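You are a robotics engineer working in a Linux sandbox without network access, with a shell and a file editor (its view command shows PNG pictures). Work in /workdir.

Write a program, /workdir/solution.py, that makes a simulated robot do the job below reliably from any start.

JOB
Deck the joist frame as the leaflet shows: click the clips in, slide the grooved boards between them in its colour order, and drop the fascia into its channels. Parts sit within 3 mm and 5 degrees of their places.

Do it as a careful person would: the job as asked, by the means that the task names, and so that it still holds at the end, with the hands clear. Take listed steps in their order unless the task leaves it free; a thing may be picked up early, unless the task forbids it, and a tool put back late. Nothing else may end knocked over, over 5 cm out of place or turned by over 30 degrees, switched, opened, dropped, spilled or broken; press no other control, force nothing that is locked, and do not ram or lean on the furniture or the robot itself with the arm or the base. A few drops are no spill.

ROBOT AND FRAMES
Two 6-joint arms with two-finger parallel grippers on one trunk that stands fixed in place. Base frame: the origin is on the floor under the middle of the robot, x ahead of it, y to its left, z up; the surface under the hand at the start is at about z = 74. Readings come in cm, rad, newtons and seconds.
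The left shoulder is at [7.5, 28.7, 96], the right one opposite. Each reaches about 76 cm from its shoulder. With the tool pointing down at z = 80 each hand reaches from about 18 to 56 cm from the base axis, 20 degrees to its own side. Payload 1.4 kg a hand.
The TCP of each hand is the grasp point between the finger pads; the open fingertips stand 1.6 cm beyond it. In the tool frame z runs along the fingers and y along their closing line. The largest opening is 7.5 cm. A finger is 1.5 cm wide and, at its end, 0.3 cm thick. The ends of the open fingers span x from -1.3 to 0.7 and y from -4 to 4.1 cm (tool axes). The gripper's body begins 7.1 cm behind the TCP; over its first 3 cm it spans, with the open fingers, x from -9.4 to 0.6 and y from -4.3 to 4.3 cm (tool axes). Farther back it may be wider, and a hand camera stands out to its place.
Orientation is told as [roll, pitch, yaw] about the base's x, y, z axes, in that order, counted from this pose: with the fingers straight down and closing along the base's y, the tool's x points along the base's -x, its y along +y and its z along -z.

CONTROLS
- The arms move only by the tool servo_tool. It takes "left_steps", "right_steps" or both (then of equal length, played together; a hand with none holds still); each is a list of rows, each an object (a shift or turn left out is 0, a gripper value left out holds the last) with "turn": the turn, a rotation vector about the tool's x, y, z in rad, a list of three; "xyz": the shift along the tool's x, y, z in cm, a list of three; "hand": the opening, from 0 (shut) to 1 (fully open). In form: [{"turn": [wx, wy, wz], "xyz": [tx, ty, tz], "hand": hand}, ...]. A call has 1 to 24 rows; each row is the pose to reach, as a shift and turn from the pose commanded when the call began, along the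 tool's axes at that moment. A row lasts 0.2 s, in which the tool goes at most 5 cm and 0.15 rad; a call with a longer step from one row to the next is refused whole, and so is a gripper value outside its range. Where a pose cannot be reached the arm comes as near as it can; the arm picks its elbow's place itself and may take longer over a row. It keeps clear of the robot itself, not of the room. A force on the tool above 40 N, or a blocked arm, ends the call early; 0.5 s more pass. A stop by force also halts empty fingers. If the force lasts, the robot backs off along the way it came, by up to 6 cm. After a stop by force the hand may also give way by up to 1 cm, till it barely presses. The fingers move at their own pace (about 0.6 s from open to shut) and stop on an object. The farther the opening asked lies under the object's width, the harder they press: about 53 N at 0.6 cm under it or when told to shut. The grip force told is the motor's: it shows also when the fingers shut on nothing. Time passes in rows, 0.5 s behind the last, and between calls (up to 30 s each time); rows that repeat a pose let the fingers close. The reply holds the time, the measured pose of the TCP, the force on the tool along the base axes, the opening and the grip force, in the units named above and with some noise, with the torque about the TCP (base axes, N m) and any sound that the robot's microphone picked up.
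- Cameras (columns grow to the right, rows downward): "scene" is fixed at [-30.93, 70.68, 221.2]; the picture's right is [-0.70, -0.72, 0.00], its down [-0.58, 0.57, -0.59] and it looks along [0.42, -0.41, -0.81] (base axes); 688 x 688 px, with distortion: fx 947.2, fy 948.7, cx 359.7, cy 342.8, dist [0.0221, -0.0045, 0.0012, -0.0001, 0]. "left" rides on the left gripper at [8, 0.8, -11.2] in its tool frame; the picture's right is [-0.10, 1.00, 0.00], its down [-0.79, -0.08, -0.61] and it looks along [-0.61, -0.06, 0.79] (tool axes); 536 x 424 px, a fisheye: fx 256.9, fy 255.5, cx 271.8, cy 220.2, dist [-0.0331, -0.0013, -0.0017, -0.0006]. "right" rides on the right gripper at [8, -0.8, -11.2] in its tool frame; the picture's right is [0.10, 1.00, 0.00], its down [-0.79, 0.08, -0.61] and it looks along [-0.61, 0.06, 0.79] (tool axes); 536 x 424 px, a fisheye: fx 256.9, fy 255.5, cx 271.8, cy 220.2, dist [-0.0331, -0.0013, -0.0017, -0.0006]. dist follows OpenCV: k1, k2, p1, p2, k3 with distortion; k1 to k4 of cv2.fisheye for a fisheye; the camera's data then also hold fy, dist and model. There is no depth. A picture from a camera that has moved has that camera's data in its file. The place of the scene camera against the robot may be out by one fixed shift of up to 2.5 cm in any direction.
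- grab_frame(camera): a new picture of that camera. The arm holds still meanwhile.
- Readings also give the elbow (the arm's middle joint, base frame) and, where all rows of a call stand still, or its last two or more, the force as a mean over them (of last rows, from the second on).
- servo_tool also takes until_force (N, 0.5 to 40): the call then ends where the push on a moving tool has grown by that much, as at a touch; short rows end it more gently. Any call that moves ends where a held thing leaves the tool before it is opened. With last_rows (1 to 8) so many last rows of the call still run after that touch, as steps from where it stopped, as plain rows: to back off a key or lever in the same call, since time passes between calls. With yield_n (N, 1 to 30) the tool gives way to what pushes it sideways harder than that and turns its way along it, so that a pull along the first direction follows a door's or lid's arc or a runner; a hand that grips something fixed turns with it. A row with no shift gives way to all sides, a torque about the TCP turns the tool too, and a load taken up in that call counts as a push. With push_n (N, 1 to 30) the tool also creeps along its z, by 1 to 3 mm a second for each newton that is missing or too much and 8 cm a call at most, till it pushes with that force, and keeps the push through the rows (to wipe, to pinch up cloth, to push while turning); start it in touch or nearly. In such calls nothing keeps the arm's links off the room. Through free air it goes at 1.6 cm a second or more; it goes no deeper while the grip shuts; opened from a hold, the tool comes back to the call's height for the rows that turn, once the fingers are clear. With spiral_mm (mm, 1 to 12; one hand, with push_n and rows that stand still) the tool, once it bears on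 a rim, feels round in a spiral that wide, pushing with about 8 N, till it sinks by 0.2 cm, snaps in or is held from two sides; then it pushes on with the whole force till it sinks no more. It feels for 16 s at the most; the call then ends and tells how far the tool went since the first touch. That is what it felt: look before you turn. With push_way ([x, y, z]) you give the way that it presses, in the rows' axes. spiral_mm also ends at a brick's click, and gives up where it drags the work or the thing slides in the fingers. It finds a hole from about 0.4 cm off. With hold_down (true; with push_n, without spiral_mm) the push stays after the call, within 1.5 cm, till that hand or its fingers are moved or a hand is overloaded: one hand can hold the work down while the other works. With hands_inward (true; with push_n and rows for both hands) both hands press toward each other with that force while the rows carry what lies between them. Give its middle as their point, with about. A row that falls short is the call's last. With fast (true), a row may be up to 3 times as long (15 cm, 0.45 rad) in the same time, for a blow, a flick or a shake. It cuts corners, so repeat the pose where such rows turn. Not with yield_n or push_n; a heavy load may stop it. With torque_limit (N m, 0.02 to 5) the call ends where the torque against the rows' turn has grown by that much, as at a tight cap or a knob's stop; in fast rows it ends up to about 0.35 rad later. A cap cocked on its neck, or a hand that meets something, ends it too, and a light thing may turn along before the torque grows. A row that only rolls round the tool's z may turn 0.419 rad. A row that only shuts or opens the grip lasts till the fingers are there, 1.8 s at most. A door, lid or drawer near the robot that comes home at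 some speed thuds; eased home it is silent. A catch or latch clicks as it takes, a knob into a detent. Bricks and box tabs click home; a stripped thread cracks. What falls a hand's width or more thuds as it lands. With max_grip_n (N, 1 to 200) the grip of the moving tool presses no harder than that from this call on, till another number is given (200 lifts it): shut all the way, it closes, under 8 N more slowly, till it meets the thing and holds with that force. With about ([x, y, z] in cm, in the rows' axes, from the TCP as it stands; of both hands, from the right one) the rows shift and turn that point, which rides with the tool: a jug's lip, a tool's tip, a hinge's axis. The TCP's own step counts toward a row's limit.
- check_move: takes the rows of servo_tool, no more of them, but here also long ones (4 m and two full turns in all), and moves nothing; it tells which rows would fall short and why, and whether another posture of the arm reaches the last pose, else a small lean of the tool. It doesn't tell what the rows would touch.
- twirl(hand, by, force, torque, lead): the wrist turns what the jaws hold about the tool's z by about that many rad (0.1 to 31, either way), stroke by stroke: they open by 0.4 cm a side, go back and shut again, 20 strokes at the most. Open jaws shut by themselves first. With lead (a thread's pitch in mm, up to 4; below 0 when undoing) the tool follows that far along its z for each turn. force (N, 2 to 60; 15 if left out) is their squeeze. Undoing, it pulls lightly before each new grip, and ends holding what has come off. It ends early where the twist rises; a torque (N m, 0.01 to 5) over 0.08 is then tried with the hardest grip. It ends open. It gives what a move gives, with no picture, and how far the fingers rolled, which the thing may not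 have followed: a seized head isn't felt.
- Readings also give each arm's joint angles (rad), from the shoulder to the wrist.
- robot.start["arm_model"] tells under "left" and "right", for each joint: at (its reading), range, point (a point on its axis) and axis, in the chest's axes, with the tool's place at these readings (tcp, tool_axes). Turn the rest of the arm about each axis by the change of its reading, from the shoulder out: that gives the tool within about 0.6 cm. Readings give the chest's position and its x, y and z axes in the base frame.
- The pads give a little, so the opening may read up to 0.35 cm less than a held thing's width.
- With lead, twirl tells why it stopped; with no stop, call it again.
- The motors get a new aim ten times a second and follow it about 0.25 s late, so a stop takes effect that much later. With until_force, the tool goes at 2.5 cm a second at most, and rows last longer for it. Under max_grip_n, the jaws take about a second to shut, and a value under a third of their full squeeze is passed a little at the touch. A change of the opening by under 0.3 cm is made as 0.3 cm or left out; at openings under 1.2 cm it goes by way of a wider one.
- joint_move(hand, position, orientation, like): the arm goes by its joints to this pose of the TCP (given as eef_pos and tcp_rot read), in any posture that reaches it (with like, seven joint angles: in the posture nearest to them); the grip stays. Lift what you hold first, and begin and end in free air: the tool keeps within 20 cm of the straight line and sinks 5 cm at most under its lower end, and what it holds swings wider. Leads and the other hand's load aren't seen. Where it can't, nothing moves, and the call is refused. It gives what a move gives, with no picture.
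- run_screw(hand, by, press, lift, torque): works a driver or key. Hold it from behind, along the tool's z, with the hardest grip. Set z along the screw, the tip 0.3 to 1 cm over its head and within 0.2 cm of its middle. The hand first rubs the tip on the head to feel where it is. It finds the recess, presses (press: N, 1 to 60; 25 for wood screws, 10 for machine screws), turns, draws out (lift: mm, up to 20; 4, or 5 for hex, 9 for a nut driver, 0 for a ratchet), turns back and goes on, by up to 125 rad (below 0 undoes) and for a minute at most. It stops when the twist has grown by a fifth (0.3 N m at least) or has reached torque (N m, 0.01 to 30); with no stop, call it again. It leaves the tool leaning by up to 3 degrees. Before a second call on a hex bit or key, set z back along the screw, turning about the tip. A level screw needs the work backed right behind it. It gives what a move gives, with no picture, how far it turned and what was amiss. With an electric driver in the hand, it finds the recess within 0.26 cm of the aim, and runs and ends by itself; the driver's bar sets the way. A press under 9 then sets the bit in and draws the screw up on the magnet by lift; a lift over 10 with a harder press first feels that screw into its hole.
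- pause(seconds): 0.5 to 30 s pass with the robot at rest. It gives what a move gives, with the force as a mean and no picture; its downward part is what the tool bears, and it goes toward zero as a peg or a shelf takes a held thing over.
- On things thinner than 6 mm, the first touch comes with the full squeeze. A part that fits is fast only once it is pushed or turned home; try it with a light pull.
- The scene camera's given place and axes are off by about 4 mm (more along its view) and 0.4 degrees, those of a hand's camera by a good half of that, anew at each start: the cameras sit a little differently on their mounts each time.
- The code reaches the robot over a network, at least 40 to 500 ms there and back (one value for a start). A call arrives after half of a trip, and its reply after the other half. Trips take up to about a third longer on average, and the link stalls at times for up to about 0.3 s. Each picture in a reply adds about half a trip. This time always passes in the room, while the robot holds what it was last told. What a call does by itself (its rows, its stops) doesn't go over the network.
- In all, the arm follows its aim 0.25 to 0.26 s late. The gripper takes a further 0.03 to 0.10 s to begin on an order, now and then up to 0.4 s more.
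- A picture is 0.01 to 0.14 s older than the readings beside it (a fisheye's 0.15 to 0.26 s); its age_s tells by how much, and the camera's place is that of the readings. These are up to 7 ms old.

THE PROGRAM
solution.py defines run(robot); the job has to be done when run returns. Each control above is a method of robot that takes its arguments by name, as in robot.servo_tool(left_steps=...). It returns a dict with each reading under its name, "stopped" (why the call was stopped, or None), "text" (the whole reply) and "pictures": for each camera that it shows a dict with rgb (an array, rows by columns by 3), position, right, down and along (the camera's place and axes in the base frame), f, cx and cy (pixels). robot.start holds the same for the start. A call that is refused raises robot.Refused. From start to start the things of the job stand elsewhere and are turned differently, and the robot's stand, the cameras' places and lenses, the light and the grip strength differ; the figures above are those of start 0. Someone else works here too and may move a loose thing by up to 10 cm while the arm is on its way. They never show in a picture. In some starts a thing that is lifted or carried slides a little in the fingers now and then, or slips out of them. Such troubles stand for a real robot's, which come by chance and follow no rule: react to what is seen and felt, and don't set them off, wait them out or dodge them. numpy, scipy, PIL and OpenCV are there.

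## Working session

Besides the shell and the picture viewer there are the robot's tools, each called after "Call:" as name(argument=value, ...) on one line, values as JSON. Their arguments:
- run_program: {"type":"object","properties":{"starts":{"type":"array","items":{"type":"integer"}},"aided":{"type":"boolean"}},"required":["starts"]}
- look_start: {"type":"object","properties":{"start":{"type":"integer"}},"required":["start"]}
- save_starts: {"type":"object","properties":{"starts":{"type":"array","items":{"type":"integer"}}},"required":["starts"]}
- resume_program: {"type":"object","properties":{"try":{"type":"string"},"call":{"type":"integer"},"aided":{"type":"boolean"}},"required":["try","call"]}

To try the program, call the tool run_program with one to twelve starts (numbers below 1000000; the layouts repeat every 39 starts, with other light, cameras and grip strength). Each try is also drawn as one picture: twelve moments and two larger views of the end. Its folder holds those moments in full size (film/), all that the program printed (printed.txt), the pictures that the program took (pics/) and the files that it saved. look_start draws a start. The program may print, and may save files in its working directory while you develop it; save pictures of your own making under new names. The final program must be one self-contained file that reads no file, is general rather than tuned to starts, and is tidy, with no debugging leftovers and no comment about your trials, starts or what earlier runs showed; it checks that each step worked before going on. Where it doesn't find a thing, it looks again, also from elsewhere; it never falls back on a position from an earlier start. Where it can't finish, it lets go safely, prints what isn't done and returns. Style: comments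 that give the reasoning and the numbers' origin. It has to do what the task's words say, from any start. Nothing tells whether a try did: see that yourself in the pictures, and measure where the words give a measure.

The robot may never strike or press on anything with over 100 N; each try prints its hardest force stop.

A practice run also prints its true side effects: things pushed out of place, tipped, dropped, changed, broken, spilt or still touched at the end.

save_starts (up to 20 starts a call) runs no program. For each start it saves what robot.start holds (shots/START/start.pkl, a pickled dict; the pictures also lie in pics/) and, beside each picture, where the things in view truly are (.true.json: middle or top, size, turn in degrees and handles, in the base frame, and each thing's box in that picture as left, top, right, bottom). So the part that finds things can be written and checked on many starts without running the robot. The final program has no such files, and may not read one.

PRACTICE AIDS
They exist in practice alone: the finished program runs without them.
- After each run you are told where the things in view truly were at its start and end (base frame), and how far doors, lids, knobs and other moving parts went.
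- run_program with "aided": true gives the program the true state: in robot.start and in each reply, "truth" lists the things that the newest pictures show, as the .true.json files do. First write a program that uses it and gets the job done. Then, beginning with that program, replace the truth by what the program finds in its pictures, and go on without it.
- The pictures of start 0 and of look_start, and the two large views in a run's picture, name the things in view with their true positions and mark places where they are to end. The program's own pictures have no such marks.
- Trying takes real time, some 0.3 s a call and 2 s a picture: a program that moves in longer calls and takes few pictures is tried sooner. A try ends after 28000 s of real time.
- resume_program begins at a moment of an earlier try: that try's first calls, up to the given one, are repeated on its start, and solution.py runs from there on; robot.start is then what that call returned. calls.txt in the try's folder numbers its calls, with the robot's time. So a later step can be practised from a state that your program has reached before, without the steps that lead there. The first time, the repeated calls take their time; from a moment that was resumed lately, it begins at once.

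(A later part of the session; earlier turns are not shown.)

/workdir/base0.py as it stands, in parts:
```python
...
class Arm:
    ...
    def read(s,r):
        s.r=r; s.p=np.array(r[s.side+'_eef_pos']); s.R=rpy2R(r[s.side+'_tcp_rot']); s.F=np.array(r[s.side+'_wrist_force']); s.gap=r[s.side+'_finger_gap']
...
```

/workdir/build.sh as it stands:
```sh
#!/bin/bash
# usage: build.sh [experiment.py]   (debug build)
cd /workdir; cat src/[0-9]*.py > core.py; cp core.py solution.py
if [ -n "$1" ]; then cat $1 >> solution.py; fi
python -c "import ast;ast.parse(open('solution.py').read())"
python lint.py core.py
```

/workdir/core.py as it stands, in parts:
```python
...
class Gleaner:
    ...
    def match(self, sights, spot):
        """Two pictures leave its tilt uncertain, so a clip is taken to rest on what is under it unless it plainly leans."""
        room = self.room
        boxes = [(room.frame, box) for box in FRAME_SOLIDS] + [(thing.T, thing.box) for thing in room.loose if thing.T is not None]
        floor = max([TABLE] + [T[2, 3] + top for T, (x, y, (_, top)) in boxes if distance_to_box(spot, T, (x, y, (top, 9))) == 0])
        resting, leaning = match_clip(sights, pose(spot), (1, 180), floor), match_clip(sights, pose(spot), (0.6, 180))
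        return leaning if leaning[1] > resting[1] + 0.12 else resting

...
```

Call:
run_program(starts=[290,291,292,293,294,295,296,297,298,299,340,341], aided=true)

```text
start 290: the program ran to its end; ended at 686 s after 346 calls; force stops 0; side effects: none; picture: runs/076_start290/film.png
truly, at the start (base frame, cm): grey grooved board middle [62.7, 22.9, 75.2], turned -88.0 degrees; beige grooved board middle [62.8, 33.9, 75.2], turned -85.0 degrees; red grooved board middle [42.9, 29.1, 75.2], turned 22.0 degrees; white fascia board middle [28.6, -23.3, 77.7], turned -95.0 degrees; black deck clip middle [47.4, -20.0, 76.6], turned -97.0 degrees; black deck clip middle [47.0, -23.7, 76.6], turned -97.0 degrees; black deck clip middle [46.5, -27.5, 76.6], turned -97.0 degrees; black deck clip middle [46.1, -31.3, 76.6], turned -97.0 degrees; black deck clip middle [52.4, -20.6, 76.6], turned -97.0 degrees; black deck clip middle [51.9, -24.3, 76.6], turned -97.0 degrees; black deck clip middle [51.5, -28.1, 76.6], turned -97.0 degrees; black deck clip middle [51.0, -31.9, 76.6], turned -97.0 degrees; clip holder middle [49.2, -25.9, 75.0], turned -97.0 degrees
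truly, at the end (base frame, cm): grey grooved board middle [53.2, 6.4, 80.2], turned -90.0 degrees; beige grooved board middle [53.3, 0.0, 80.2], turned -90.0 degrees; red grooved board middle [53.3, -6.4, 80.2], turned 90.0 degrees; white fascia board middle [43.7, 0.0, 77.7], turned -90.0 degrees; black deck clip middle [58.2, 9.6, 79.6], turned -90.0 degrees; black deck clip middle [58.2, -3.2, 79.6], turned -90.0 degrees; black deck clip middle [58.2, -9.6, 79.6], turned -90.0 degrees; black deck clip middle [48.2, 9.6, 79.6], turned -90.0 degrees; black deck clip middle [58.2, 3.2, 79.6], turned -90.0 degrees; black deck clip middle [48.2, 3.2, 79.6], turned -90.0 degrees; black deck clip middle [48.2, -3.2, 79.6], turned -90.0 degrees; black deck clip middle [48.2, -9.6, 79.6], turned -90.0 degrees; clip holder middle [48.7, -26.0, 75.0], turned -97.0 degrees; orange border piece middle [47.2, 48.9, 75.1], turned -1.0 degrees; brown border piece middle [47.2, 55.5, 75.1], turned 1.0 degrees
! []
 104 pics 729s

start 291: the program ran to its end; ended at 697 s after 374 calls; force stops 0; side effects: none; picture: runs/076_start291/film.png
truly, at the start (base frame, cm): grey grooved board middle [55.5, 20.1, 75.2], turned -81.0 degrees; beige grooved board middle [64.0, 32.7, 75.2], turned 82.0 degrees; red grooved board middle [34.6, 24.2, 75.2], turned -25.0 degrees; white fascia board middle [29.5, -27.8, 77.7], turned -91.0 degrees; black deck clip middle [47.8, -20.2, 76.6], turned -81.0 degrees; black deck clip middle [48.4, -23.9, 76.6], turned -81.0 degrees; black deck clip middle [49.1, -27.7, 76.6], turned -81.0 degrees; black deck clip middle [49.7, -31.4, 76.6], turned -81.0 degrees; black deck clip middle [52.8, -19.3, 76.6], turned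 -81.0 degrees; black deck clip middle [53.4, -23.1, 76.6], turned -81.0 degrees; black deck clip middle [54.0, -26.8, 76.6], turned -81.0 degrees; black deck clip middle [54.6, -30.6, 76.6], turned -81.0 degrees; clip holder middle [51.2, -25.4, 75.0], turned -81.0 degrees
truly, at the end (base frame, cm): grey grooved board middle [53.3, 6.4, 80.2], turned -90.0 degrees; beige grooved board middle [53.3, -0.1, 80.2], turned 90.0 degrees; red grooved board middle [53.3, -6.4, 80.2], turned -90.0 degrees; white fascia board middle [43.7, 0.0, 77.7], turned 90.0 degrees; black deck clip middle [58.2, 9.6, 79.6], turned -90.0 degrees; black deck clip middle [58.2, -3.2, 79.6], turned -90.0 degrees; black deck clip middle [58.2, -9.6, 79.6], turned -90.0 degrees; black deck clip middle [58.2, 3.2, 79.6], turned -91.0 degrees; black deck clip middle [48.2, 9.6, 79.6], turned -90.0 degrees; black deck clip middle [48.2, 3.2, 79.6], turned -91.0 degrees; black deck clip middle [48.2, -3.2, 79.6], turned -90.0 degrees; black deck clip middle [48.2, -9.6, 79.6], turned -91.0 degrees; clip holder middle [50.5, -25.5, 75.0], turned -81.0 degrees; orange border piece middle [47.2, 48.9, 75.1], turned -1.0 degrees; brown border piece middle [47.2, 55.5, 75.1], turned 1.0 degrees
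! rim
! []
 118 pics 761s

start 292: the program ran to its end; ended at 868 s after 478 calls; force stops 0; side effects: none; picture: runs/076_start292/film.png
truly, at the start (base frame, cm): grey grooved board middle [56.6, 25.5, 75.2], turned -94.0 degrees; beige grooved board middle [56.0, 36.5, 75.2], turned -108.0 degrees; red grooved board middle [38.2, 28.1, 75.2], turned 22.0 degrees; white fascia board middle [43.2, -25.7, 77.7], turned -98.0 degrees; black deck clip middle [51.1, -16.4, 76.6], turned -69.0 degrees; black deck clip middle [52.5, -20.0, 76.6], turned -69.0 degrees; black deck clip middle [53.8, -23.5, 76.6], turned -69.0 degrees; black deck clip middle [55.2, -27.1, 76.6], turned -69.0 degrees; black deck clip middle [55.7, -14.6, 76.6], turned -69.0 degrees; black deck clip middle [57.1, -18.2, 76.6], turned -69.0 degrees; black deck clip middle [58.5, -21.7, 76.6], turned -69.0 degrees; black deck clip middle [59.9, -25.2, 76.6], turned -69.0 degrees; folded blue t-shirt middle [44.8, -60.2, 77.1], turned -89.0 degrees; folded blue t-shirt middle [45.1, -59.8, 75.0], turned -91.0 degrees
truly, at the end (base frame, cm): grey grooved board middle [53.3, 11.4, 80.2], turned -90.0 degrees; beige grooved board middle [53.2, 5.0, 80.2], turned -90.0 degrees; red grooved board middle [53.2, -1.4, 80.2], turned 90.0 degrees; white fascia board middle [43.7, 5.0, 77.7], turned -90.0 degrees; black deck clip middle [48.2, -4.6, 79.6], turned -91.0 degrees; black deck clip middle [48.2, 1.8, 79.6], turned -91.0 degrees; black deck clip middle [58.2, 14.6, 79.6], turned -90.0 degrees; black deck clip middle [58.2, 8.2, 79.6], turned -90.0 degrees; black deck clip middle [58.2, -4.6, 79.6], turned -91.0 degrees; black deck clip middle [48.2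, 14.6, 79.6], turned -90.0 degrees; black deck clip middle [48.2, 8.2, 79.6], turned -90.0 degrees; black deck clip middle [58.2, 1.8, 79.6], turned -91.0 degrees; clip holder middle [54.6, -20.9, 75.0], turned -69.0 degrees; orange border piece middle [47.2, 53.9, 75.1], turned -1.0 degrees; folded blue t-shirt middle [44.8, -60.2, 77.1], turned -89.0 degrees
! rim
! guide in 4.971669731628317 0.2289031212943584
! push again 0.332964726683711
! []
 143 pics 854s

start 293: the program ran to its end; ended at 637 s after 336 calls; force stops 0; side effects: none; picture: runs/076_start293/film.png
truly, at the start (base frame, cm): grey grooved board middle [45.9, 26.6, 75.2], turned -92.0 degrees; beige grooved board middle [45.3, 35.7, 75.2], turned -91.0 degrees; red grooved board middle [25.7, 22.3, 75.2], turned 13.0 degrees; white fascia board middle [24.2, -18.5, 77.7], turned -91.0 degrees; black deck clip middle [34.1, -15.7, 76.6], turned -99.0 degrees; black deck clip middle [33.5, -19.4, 76.6], turned -99.0 degrees; black deck clip middle [32.9, -23.2, 76.6], turned -99.0 degrees; black deck clip middle [32.4, -27.0, 76.6], turned -99.0 degrees; black deck clip middle [39.0, -16.4, 76.6], turned -99.0 degrees; black deck clip middle [38.5, -20.2, 76.6], turned -99.0 degrees; black deck clip middle [37.9, -24.0, 76.6], turned -99.0 degrees; black deck clip middle [37.3, -27.7, 76.6], turned -99.0 degrees; clip holder middle [35.7, -21.7, 75.0], turned -99.0 degrees; folded blue t-shirt middle [34.8, -60.2, 77.1], turned -89.0 degrees; folded blue t-shirt middle [35.1, -59.8, 75.0], turned -91.0 degrees
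truly, at the end (base frame, cm): grey grooved board middle [43.2, 11.4, 80.2], turned -90.0 degrees; beige grooved board middle [43.3, 5.0, 80.2], turned -90.0 degrees; red grooved board middle [43.3, -1.4, 80.2], turned 90.0 degrees; white fascia board middle [33.7, 5.1, 77.7], turned -90.0 degrees; black deck clip middle [48.2, 14.6, 79.6], turned -90.0 degrees; black deck clip middle [38.2, 8.2, 79.6], turned -90.0 degrees; black deck clip middle [38.2, 1.8, 79.6], turned -90.0 degrees; black deck clip middle [38.2, -4.6, 79.6], turned -90.0 degrees; black deck clip middle [48.2, 8.2, 79.6], turned -90.0 degrees; black deck clip middle [48.2, 1.8, 79.6], turned -90.0 degrees; black deck clip middle [48.2, -4.6, 79.6], turned -90.0 degrees; black deck clip middle [38.2, 14.6, 79.6], turned -90.0 degrees; clip holder middle [35.3, -21.6, 75.0], turned -99.0 degrees; orange border piece middle [37.2, 53.9, 75.1], turned -1.0 degrees; folded blue t-shirt middle [34.8, -60.2, 77.1], turned -89.0 degrees; folded blue t-shirt middle [35.1, -59.8, 75.0], turned -91.0 degrees
! []
 99 pics 684s

start 294: the program ran to its end; ended at 708 s after 369 calls; force stops 0; side effects: none; picture: runs/076_start294/film.png
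truly, at the start (base frame, cm): grey grooved board middle [56.7, 18.4, 75.2], turned -86.0 degrees; beige grooved board middle [61.2, 28.3, 75.2], turned -83.0 degrees; red grooved board middle [31.5, 12.5, 75.2], turned 18.0 degrees; white fascia board middle [34.9, -20.6, 77.7], turned -62.0 degrees; black deck clip middle [52.5, -29.8, 76.6], turned -116.0 degrees; black deck clip middle [50.8, -33.2, 76.6], turned -116.0 degrees; black deck clip middle [49.1, -36.6, 76.6], turned -116.0 degrees; black deck clip middle [47.4, -40.0, 76.6], turned -116.0 degrees; black deck clip middle [57.0, -32.0, 76.6], turned -116.0 degrees; black deck clip middle [55.3, -35.4, 76.6], turned -116.0 degrees; black deck clip middle [53.6, -38.8, 76.6], turned -116.0 degrees; black deck clip middle [51.9, -42.2, 76.6], turned -116.0 degrees; folded blue t-shirt middle [39.7, -70.2, 77.1], turned -89.0 degrees; folded blue t-shirt middle [40.0, -69.8, 75.0], turned -91.0 degrees; clip holder middle [52.2, -36.0, 75.0], turned -116.0 degrees
truly, at the end (base frame, cm): grey grooved board middle [48.3, 1.3, 80.2], turned -90.0 degrees; beige grooved board middle [48.2, -5.0, 80.2], turned -90.0 degrees; red grooved board middle [48.3, -11.3, 80.2], turned -90.0 degrees; white fascia board middle [38.7, -5.0, 77.7], turned 90.0 degrees; black deck clip middle [53.2, -1.8, 79.6], turned -90.0 degrees; black deck clip middle [53.2, -8.2, 79.6], turned -90.0 degrees; black deck clip middle [53.2, 4.6, 79.6], turned -91.0 degrees; black deck clip middle [53.2, -14.6, 79.6], turned -90.0 degrees; black deck clip middle [43.2, 4.6, 79.6], turned -90.0 degrees; black deck clip middle [43.2, -1.8, 79.6], turned -90.0 degrees; black deck clip middle [43.2, -8.2, 79.6], turned -90.0 degrees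; black deck clip middle [43.2, -14.6, 79.6], turned -90.0 degrees; orange border piece middle [42.2, 43.9, 75.1], turned -1.0 degrees; clip holder middle [51.3, -35.9, 75.0], turned -117.0 degrees; brown border piece middle [42.2, 50.5, 75.1], turned 1.0 degrees; orange border piece middle [58.2, 43.9, 75.1], turned -1.0 degrees
! []
 109 pics 757s

start 295: the program ran to its end; ended at 765 s after 392 calls; force stops 0; side effects: none; picture: runs/076_start295/film.png
truly, at the start (base frame, cm): grey grooved board middle [44.4, 20.9, 75.2], turned -96.0 degrees; beige grooved board middle [43.7, 30.4, 75.2], turned -89.0 degrees; red grooved board middle [22.4, 25.3, 75.2], turned 7.0 degrees; white fascia board middle [26.7, -27.6, 77.7], turned -122.0 degrees; black deck clip middle [43.2, -26.1, 76.6], turned -86.0 degrees; black deck clip middle [43.4, -29.9, 76.6], turned -86.0 degrees; black deck clip middle [43.7, -33.7, 76.6], turned -86.0 degrees; black deck clip middle [44.0, -37.5, 76.6], turned -86.0 degrees; black deck clip middle [48.2, -25.8, 76.6], turned -86.0 degrees; black deck clip middle [48.4, -29.6, 76.6], turned -86.0 degrees; black deck clip middle [48.7, -33.4, 76.6], turned -86.0 degrees; black deck clip middle [49.0, -37.2, 76.6], turned -86.0 degrees; clip holder middle [46.1, -31.7, 75.0], turned -86.0 degrees; folded blue t-shirt middle [34.7, -65.2, 77.1], turned -89.0 degrees; folded blue t-shirt middle [35.0, -64.8, 75.0], turned -91.0 degrees
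truly, at the end (base frame, cm): grey grooved board middle [43.2, 6.4, 80.2], turned -90.0 degrees; beige grooved board middle [43.2, 0.0, 80.2], turned -90.0 degrees; red grooved board middle [43.2, -6.4, 80.2], turned 90.0 degrees; white fascia board middle [33.7, 0.0, 77.7], turned -90.0 degrees; black deck clip middle [48.2, 3.2, 79.6], turned -90.0 degrees; black deck clip middle [48.2, 9.6, 79.6], turned -90.0 degrees; black deck clip middle [48.2, -3.2, 79.6], turned -90.0 degrees; black deck clip middle [48.2, -9.6, 79.6], turned -90.0 degrees; black deck clip middle [38.2, 9.6, 79.6], turned -90.0 degrees; black deck clip middle [38.2, 3.2, 79.6], turned -90.0 degrees; black deck clip middle [38.2, -3.2, 79.6], turned -90.0 degrees; black deck clip middle [38.2, -9.6, 79.6], turned -90.0 degrees; clip holder middle [45.6, -31.4, 75.0], turned -87.0 degrees; orange border piece middle [37.2, 48.9, 75.1], turned -1.0 degrees; brown border piece middle [37.2, 55.5, 75.1], turned 1.0 degrees; orange border piece middle [53.2, 48.9, 75.1], turned -1.0 degrees
! 550.1 543.0 the red board is not where it was
! []
 118 pics 828s

start 296: the program ran to its end; ended at 649 s after 350 calls; force stops 0; side effects: none; picture: runs/076_start296/film.png
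truly, at the start (base frame, cm): grey grooved board middle [44.9, 27.2, 75.2], turned -87.0 degrees; beige grooved board middle [43.7, 39.5, 75.2], turned -89.0 degrees; red grooved board middle [29.2, 21.3, 75.2], turned 3.0 degrees; white fascia board middle [23.9, -27.3, 77.7], turned -110.0 degrees; black deck clip middle [33.9, -18.1, 76.6], turned -68.0 degrees; black deck clip middle [35.4, -21.7, 76.6], turned -68.0 degrees; black deck clip middle [36.8, -25.2, 76.6], turned -68.0 degrees; black deck clip middle [38.2, -28.7, 76.6], turned -68.0 degrees; black deck clip middle [38.6, -16.3, 76.6], turned -68.0 degrees; black deck clip middle [40.0, -19.8, 76.6], turned -68.0 degrees; black deck clip middle [41.4, -23.3, 76.6], turned -68.0 degrees; black deck clip middle [42.9, -26.8, 76.6], turned -68.0 degrees; clip holder middle [38.4, -22.5, 75.0], turned -68.0 degrees; folded blue t-shirt middle [34.7, -60.2, 77.1], turned -89.0 degrees; folded blue t-shirt middle [35.0, -59.8, 75.0], turned -91.0 degrees
truly, at the end (base frame, cm): grey grooved board middle [43.3, 11.5, 80.2], turned -90.0 degrees; beige grooved board middle [43.3, 4.9, 80.2], turned -90.0 degrees; red grooved board middle [43.3, -1.5, 80.2], turned 90.0 degrees; white fascia board middle [33.7, 5.0, 77.7], turned -90.0 degrees; black deck clip middle [48.2, 1.8, 79.6], turned -90.0 degrees; black deck clip middle [48.2, 14.6, 79.6], turned -90.0 degrees; black deck clip middle [48.2, 8.2, 79.6], turned -91.0 degrees; black deck clip middle [48.2, -4.6, 79.6], turned -90.0 degrees; black deck clip middle [38.2, 14.6, 79.6], turned -90.0 degrees; black deck clip middle [38.2, 8.2, 79.6], turned -90.0 degrees; black deck clip middle [38.2, 1.8, 79.6], turned -91.0 degrees; black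 deck clip middle [38.2, -4.6, 79.6], turned -91.0 degrees; clip holder middle [38.1, -22.7, 75.0], turned -68.0 degrees; orange border piece middle [37.2, 53.9, 75.1], turned -1.0 degrees; folded blue t-shirt middle [34.7, -60.2, 77.1], turned -89.0 degrees; folded blue t-shirt middle [35.0, -59.8, 75.0], turned -91.0 degrees
! rim
! ledge caught [ 3.11 -0.06 -0.21]
! []
 106 pics 743s

start 297: the program ran to its end; ended at 671 s after 366 calls; force stops 0; side effects: none; picture: runs/076_start297/film.png
truly, at the start (base frame, cm): grey grooved board middle [50.3, 20.7, 75.2], turned -87.0 degrees; beige grooved board middle [55.5, 32.1, 75.2], turned -114.0 degrees; red grooved board middle [30.2, 28.8, 75.2], turned 3.0 degrees; white fascia board middle [26.3, -20.9, 77.7], turned -107.0 degrees; black deck clip middle [36.3, -20.9, 76.6], turned -93.0 degrees; black deck clip middle [36.1, -24.7, 76.6], turned -93.0 degrees; black deck clip middle [35.9, -28.5, 76.6], turned -93.0 degrees; black deck clip middle [35.6, -32.3, 76.6], turned -93.0 degrees; black deck clip middle [41.3, -21.2, 76.6], turned -93.0 degrees; black deck clip middle [41.1, -25.0, 76.6], turned -93.0 degrees; black deck clip middle [40.9, -28.8, 76.6], turned -93.0 degrees; black deck clip middle [40.6, -32.5, 76.6], turned -93.0 degrees; clip holder middle [38.5, -26.7, 75.0], turned -93.0 degrees
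truly, at the end (base frame, cm): grey grooved board middle [43.3, 6.4, 80.2], turned -90.0 degrees; beige grooved board middle [43.2, 0.0, 80.2], turned -90.0 degrees; red grooved board middle [43.3, -6.4, 80.2], turned 90.0 degrees; white fascia board middle [33.8, 0.0, 77.7], turned -90.0 degrees; black deck clip middle [48.2, 3.2, 79.6], turned -90.0 degrees; black deck clip middle [48.2, 9.6, 79.6], turned -90.0 degrees; black deck clip middle [48.2, -9.6, 79.6], turned -89.0 degrees; black deck clip middle [38.2, 9.6, 79.6], turned -90.0 degrees; black deck clip middle [38.2, 3.2, 79.6], turned -90.0 degrees; black deck clip middle [38.2, -3.2, 79.6], turned -90.0 degrees; black deck clip middle [38.2, -9.6, 79.6], turned -90.0 degrees; clip holder middle [38.1, -26.7, 75.0], turned -94.0 degrees; orange border piece middle [37.2, 48.9, 75.1], turned -1.0 degrees; brown border piece middle [37.2, 55.5, 75.1], turned 1.0 degrees; orange border piece middle [53.2, 48.9, 75.1], turned -1.0 degrees; brown border piece middle [37.2, 62.1, 75.1], turned 1.0 degrees
! back out grey board [-7.05  0.5  -0.77]
! back out grey board [-6.44  0.21 -0.89]
! push again 0.2665476751796074
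! []
 112 pics 750s

start 298: the program ran to its end; ended at 727 s after 394 calls; force stops 0; side effects: none; picture: runs/076_start298/film.png
truly, at the start (base frame, cm): grey grooved board middle [61.4, 23.9, 75.2], turned -89.0 degrees; beige grooved board middle [55.1, 34.7, 75.2], turned -87.0 degrees; red grooved board middle [41.1, 27.0, 75.2], turned 7.0 degrees; white fascia board middle [35.8, -16.3, 77.7], turned -85.0 degrees; black deck clip middle [48.5, -24.9, 76.6], turned -79.0 degrees; black deck clip middle [49.2, -28.7, 76.6], turned -79.0 degrees; black deck clip middle [49.9, -32.4, 76.6], turned -79.0 degrees; black deck clip middle [50.6, -36.1, 76.6], turned -79.0 degrees; black deck clip middle [53.4, -24.0, 76.6], turned -79.0 degrees; black deck clip middle [54.1, -27.8, 76.6], turned -79.0 degrees; black deck clip middle [54.8, -31.5, 76.6], turned -79.0 degrees; black deck clip middle [55.5, -35.2, 76.6], turned -79.0 degrees; folded blue t-shirt middle [44.7, -65.2, 77.1], turned -89.0 degrees; folded blue t-shirt middle [45.0, -64.8, 75.0], turned -91.0 degrees; clip holder middle [52.0, -30.1, 75.0], turned -79.0 degrees
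truly, at the end (base frame, cm): grey grooved board middle [53.3, 6.4, 80.2], turned -90.0 degrees; beige grooved board middle [53.2, 0.0, 80.2], turned -90.0 degrees; red grooved board middle [53.2, -6.4, 80.2], turned -90.0 degrees; white fascia board middle [43.8, -0.1, 77.7], turned -90.0 degrees; black deck clip middle [58.2, 9.6, 79.6], turned -90.0 degrees; black deck clip middle [58.2, 3.2, 79.6], turned -91.0 degrees; black deck clip middle [58.2, -3.2, 79.6], turned -90.0 degrees; black deck clip middle [58.2, -9.6, 79.6], turned -90.0 degrees; black deck clip middle [48.2, 3.2, 79.6], turned -90.0 degrees; black deck clip middle [48.2, 9.6, 79.6], turned -90.0 degrees; black deck clip middle [48.2, -3.2, 79.6], turned -90.0 degrees; black deck clip middle [48.2, -9.6, 79.6], turned -90.0 degrees; clip holder middle [51.2, -30.1, 75.0], turned -79.0 degrees; orange border piece middle [47.2, 48.9, 75.1], turned -1.0 degrees; brown border piece middle [47.2, 55.5, 75.1], turned 1.0 degrees
! rim
! push again 0.3308680169826008
! guide in 4.665602430711376 0.2301063829855865
! []
 113 pics 821s

start 299: the program ran to its end; ended at 789 s after 418 calls; force stops 0; side effects: none; picture: runs/076_start299/film.png
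truly, at the start (base frame, cm): grey grooved board middle [55.2, 37.1, 75.2], turned -82.0 degrees; beige grooved board middle [58.4, 49.8, 75.2], turned -94.0 degrees; red grooved board middle [33.6, 31.2, 75.2], turned -10.0 degrees; white fascia board middle [27.7, -5.3, 77.7], turned -71.0 degrees; black deck clip middle [40.4, -5.4, 76.6], turned -98.0 degrees; black deck clip middle [39.8, -9.2, 76.6], turned -98.0 degrees; black deck clip middle [39.2, -13.0, 76.6], turned -98.0 degrees; black deck clip middle [38.7, -16.7, 76.6], turned -98.0 degrees; black deck clip middle [45.3, -6.2, 76.6], turned -98.0 degrees; black deck clip middle [44.7, -9.9, 76.6], turned -98.0 degrees; black deck clip middle [44.2, -13.7, 76.6], turned -98.0 degrees; black deck clip middle [43.6, -17.5, 76.6], turned -98.0 degrees; clip holder middle [42.0, -11.5, 75.0], turned -98.0 degrees; deck leaflet middle [72.8, 7.3, 87.3], turned -103.0 degrees; folded blue t-shirt middle [39.7, -50.2, 77.1], turned -89.0 degrees
truly, at the end (base frame, cm): grey grooved board middle [48.2, 21.4, 80.2], turned -90.0 degrees; beige grooved board middle [48.3, 14.9, 80.2], turned -90.0 degrees; red grooved board middle [48.3, 8.6, 80.2], turned 90.0 degrees; white fascia board middle [38.8, 14.9, 77.7], turned -90.0 degrees; black deck clip middle [53.2, 24.6, 79.6], turned -90.0 degrees; black deck clip middle [53.2, 11.8, 79.6], turned -90.0 degrees; black deck clip middle [43.2, 24.6, 79.6], turned -90.0 degrees; black deck clip middle [43.2, 5.4, 79.6], turned -90.0 degrees; black deck clip middle [53.2, 18.2, 79.6], turned -90.0 degrees; black deck clip middle [53.2, 5.4, 79.6], turned -90.0 degrees; black deck clip middle [43.2, 18.2, 79.6], turned -90.0 degrees; black deck clip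 middle [43.2, 11.8, 79.6], turned -90.0 degrees; clip holder middle [41.4, -11.3, 75.0], turned -99.0 degrees; folded blue t-shirt middle [39.7, -50.2, 77.1], turned -89.0 degrees; folded blue t-shirt middle [40.0, -49.8, 75.0], turned -91.0 degrees
! rim
! 465.9 460.1 the beige board is not where it was
! back out beige board [-6.13 -0.03 -0.75]
! ledge caught [ 3.26 -0.18  0.05]
! guide in 4.783195704598075 0.2591229108597214
! []
 121 pics 856s

start 340: the program ran to its end; ended at 640 s after 353 calls; force stops 0; side effects: none; picture: runs/076_start340/film.png
truly, at the start (base frame, cm): grey grooved board middle [49.0, 15.6, 75.2], turned -85.0 degrees; beige grooved board middle [56.5, 29.8, 75.2], turned -87.0 degrees; red grooved board middle [29.0, 17.9, 75.2], turned 16.0 degrees; white fascia board middle [28.8, -30.0, 77.7], turned -83.0 degrees; black deck clip middle [50.3, -27.5, 76.6], turned -111.0 degrees; black deck clip middle [48.9, -31.0, 76.6], turned -111.0 degrees; black deck clip middle [47.5, -34.6, 76.6], turned -111.0 degrees; black deck clip middle [46.1, -38.1, 76.6], turned -111.0 degrees; black deck clip middle [54.9, -29.3, 76.6], turned -111.0 degrees; black deck clip middle [53.6, -32.8, 76.6], turned -111.0 degrees; black deck clip middle [52.2, -36.4, 76.6], turned -111.0 degrees; black deck clip middle [50.8, -39.9, 76.6], turned -111.0 degrees; folded blue t-shirt middle [39.7, -70.2, 77.1], turned -89.0 degrees; folded blue t-shirt middle [40.0, -69.8, 75.0], turned -91.0 degrees
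truly, at the end (base frame, cm): grey grooved board middle [48.3, 1.3, 80.2], turned -90.0 degrees; beige grooved board middle [48.3, -5.0, 80.2], turned -90.0 degrees; red grooved board middle [48.3, -11.3, 80.2], turned -90.0 degrees; white fascia board middle [38.7, -5.0, 77.7], turned 90.0 degrees; black deck clip middle [53.2, 4.6, 79.6], turned -90.0 degrees; black deck clip middle [53.2, -1.8, 79.6], turned -91.0 degrees; black deck clip middle [53.2, -8.2, 79.6], turned -91.0 degrees; black deck clip middle [53.2, -14.6, 79.6], turned -90.0 degrees; black deck clip middle [43.2, 4.6, 79.6], turned -90.0 degrees; black deck clip middle [43.2, -1.8, 79.6], turned -90.0 degrees; black deck clip middle [43.2, -8.2, 79.6], turned -90.0 degrees; black deck clip middle [43.2, -14.6, 79.6], turned -90.0 degrees; clip holder middle [49.9, -33.6, 75.0], turned -111.0 degrees; orange border piece middle [42.2, 43.9, 75.1], turned -1.0 degrees; brown border piece middle [42.2, 50.5, 75.1], turned 1.0 degrees; orange border piece middle [58.2, 43.9, 75.1], turned -1.0 degrees
! rim
! push again 0.4442048277200783
! 469.8 476.2 the red board is not where it was
! []
 107 pics 712s

start 341: the program ran to its end; ended at 763 s after 407 calls; force stops 0; side effects: none; picture: runs/076_start341/film.png
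truly, at the start (base frame, cm): grey grooved board middle [47.7, 32.5, 75.2], turned -89.0 degrees; beige grooved board middle [48.0, 42.7, 75.2], turned -101.0 degrees; red grooved board middle [23.8, 26.0, 75.2], turned -15.0 degrees; white fascia board middle [24.8, -14.0, 77.7], turned -103.0 degrees; black deck clip middle [37.7, -12.4, 76.6], turned -67.0 degrees; black deck clip middle [39.1, -15.9, 76.6], turned -67.0 degrees; black deck clip middle [40.6, -19.4, 76.6], turned -67.0 degrees; black deck clip middle [42.1, -22.9, 76.6], turned -67.0 degrees; black deck clip middle [42.3, -10.5, 76.6], turned -67.0 degrees; black deck clip middle [43.7, -14.0, 76.6], turned -67.0 degrees; black deck clip middle [45.2, -17.5, 76.6], turned -67.0 degrees; black deck clip middle [46.7, -21.0, 76.6], turned -67.0 degrees; clip holder middle [42.2, -16.7, 75.0], turned -67.0 degrees; deck leaflet middle [67.1, 6.2, 87.3], turned -94.0 degrees
truly, at the end (base frame, cm): grey grooved board middle [43.3, 16.5, 80.2], turned -90.0 degrees; beige grooved board middle [43.2, 10.0, 80.2], turned -90.0 degrees; red grooved board middle [43.2, 3.6, 80.2], turned 90.0 degrees; white fascia board middle [33.7, 10.1, 77.7], turned -90.0 degrees; black deck clip middle [48.2, 6.8, 79.6], turned -90.0 degrees; black deck clip middle [48.2, 0.4, 79.6], turned -90.0 degrees; black deck clip middle [48.2, 13.2, 79.6], turned -91.0 degrees; black deck clip middle [38.2, 19.6, 79.6], turned -90.0 degrees; black deck clip middle [38.2, 13.2, 79.6], turned -90.0 degrees; black deck clip middle [38.2, 6.8, 79.6], turned -90.0 degrees; black deck clip middle [38.2, 0.4, 79.6], turned -90.0 degrees; clip holder middle [41.5, -17.0, 75.0], turned -67.0 degrees; folded blue t-shirt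 middle [34.8, -55.2, 77.1], turned -89.0 degrees; folded blue t-shirt middle [35.1, -54.8, 75.0], turned -91.0 degrees; orange border piece middle [37.2, 58.9, 75.1], turned -1.0 degrees
! []
 123 pics 807s
```

```bash
cd /workdir && rm -rf src_076 && cp -r src src_076 && python3 - <<'E'
import glob,re,numpy as np
np.set_printoptions(precision=2,suppress=True)
rows=[]
for f in sorted(glob.glob('runs/076*/trace.txt')+glob.glob('runs/072*/trace.txt')):
    tr=open(f).read().split('\n'); ats=[]; 
    for n,l in enumerate(tr):
        m=re.match(r'  clip at \[(.*?)\] \[(.*?)\]',l)
        if l.startswith('HOP'): first=True
        if m:
            p=np.array(m[1].split(),float)
            if not tr[n-1].startswith('   clip') and ats and first:
                first=False
                rows.append((*ats[-1],*p,tr[n+1].startswith('! rim')))
            ats.append(p)
r=np.array(rows,float); r=r[np.abs(r[:,1])<0.15]
ok=r[r[:,6]==0]; print(len(r),'hits: hover',ok[:,:3].mean(0),ok[:,:3].std(0),'landed',ok[:,3:6].mean(0),ok[:,3:6].std(0)); print(r[r[:,6]==1])
E
./build.sh x18.py
```

```text
190 hits: hover [ 0.   -0.01  1.64] [0.06 0.04 0.17] landed [0.07 0.02 0.19] [0.05 0.05 0.08]
[[ 0.09  0.02  1.77  0.13  0.31  1.25  1.  ]
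 [ 0.05  0.06  1.48  0.56 -0.17  1.2   1.  ]
 [ 0.03 -0.06  1.63  0.62  0.33  1.17  1.  ]
 [-0.01  0.05  1.33  0.12  0.05  1.04  1.  ]
 [-0.03  0.13  1.79  0.44  0.42  1.15  1.  ]
 [ 0.05  0.01  1.54  0.43 -0.14  1.17  1.  ]
 [ 0.    0.04  1.55  0.67 -0.12  1.18  1.  ]
 [-0.1   0.12  1.51  0.09  0.33  1.25  1.  ]
 [ 0.01  0.04  1.64  0.11 -0.04  1.05  1.  ]
 [ 0.03  0.06  1.58  0.09  0.07  1.21  1.  ]
 [-0.01 -0.    1.81  0.45  0.23  1.22  1.  ]
 [-0.02  0.12  1.42  0.07 -0.    1.04  1.  ]
 [-0.09 -0.05  1.64 -0.17 -0.13  1.32  1.  ]
 [ 0.01 -0.01  1.3   0.11  0.07  1.13  1.  ]
 [ 0.1   0.04  1.76  0.17  0.04  1.08  1.  ]
 [-0.03  0.01  1.5  -0.11 -0.09  1.18  1.  ]
 [ 0.21  0.1   2.02  0.17  0.07  1.13  1.  ]]
```

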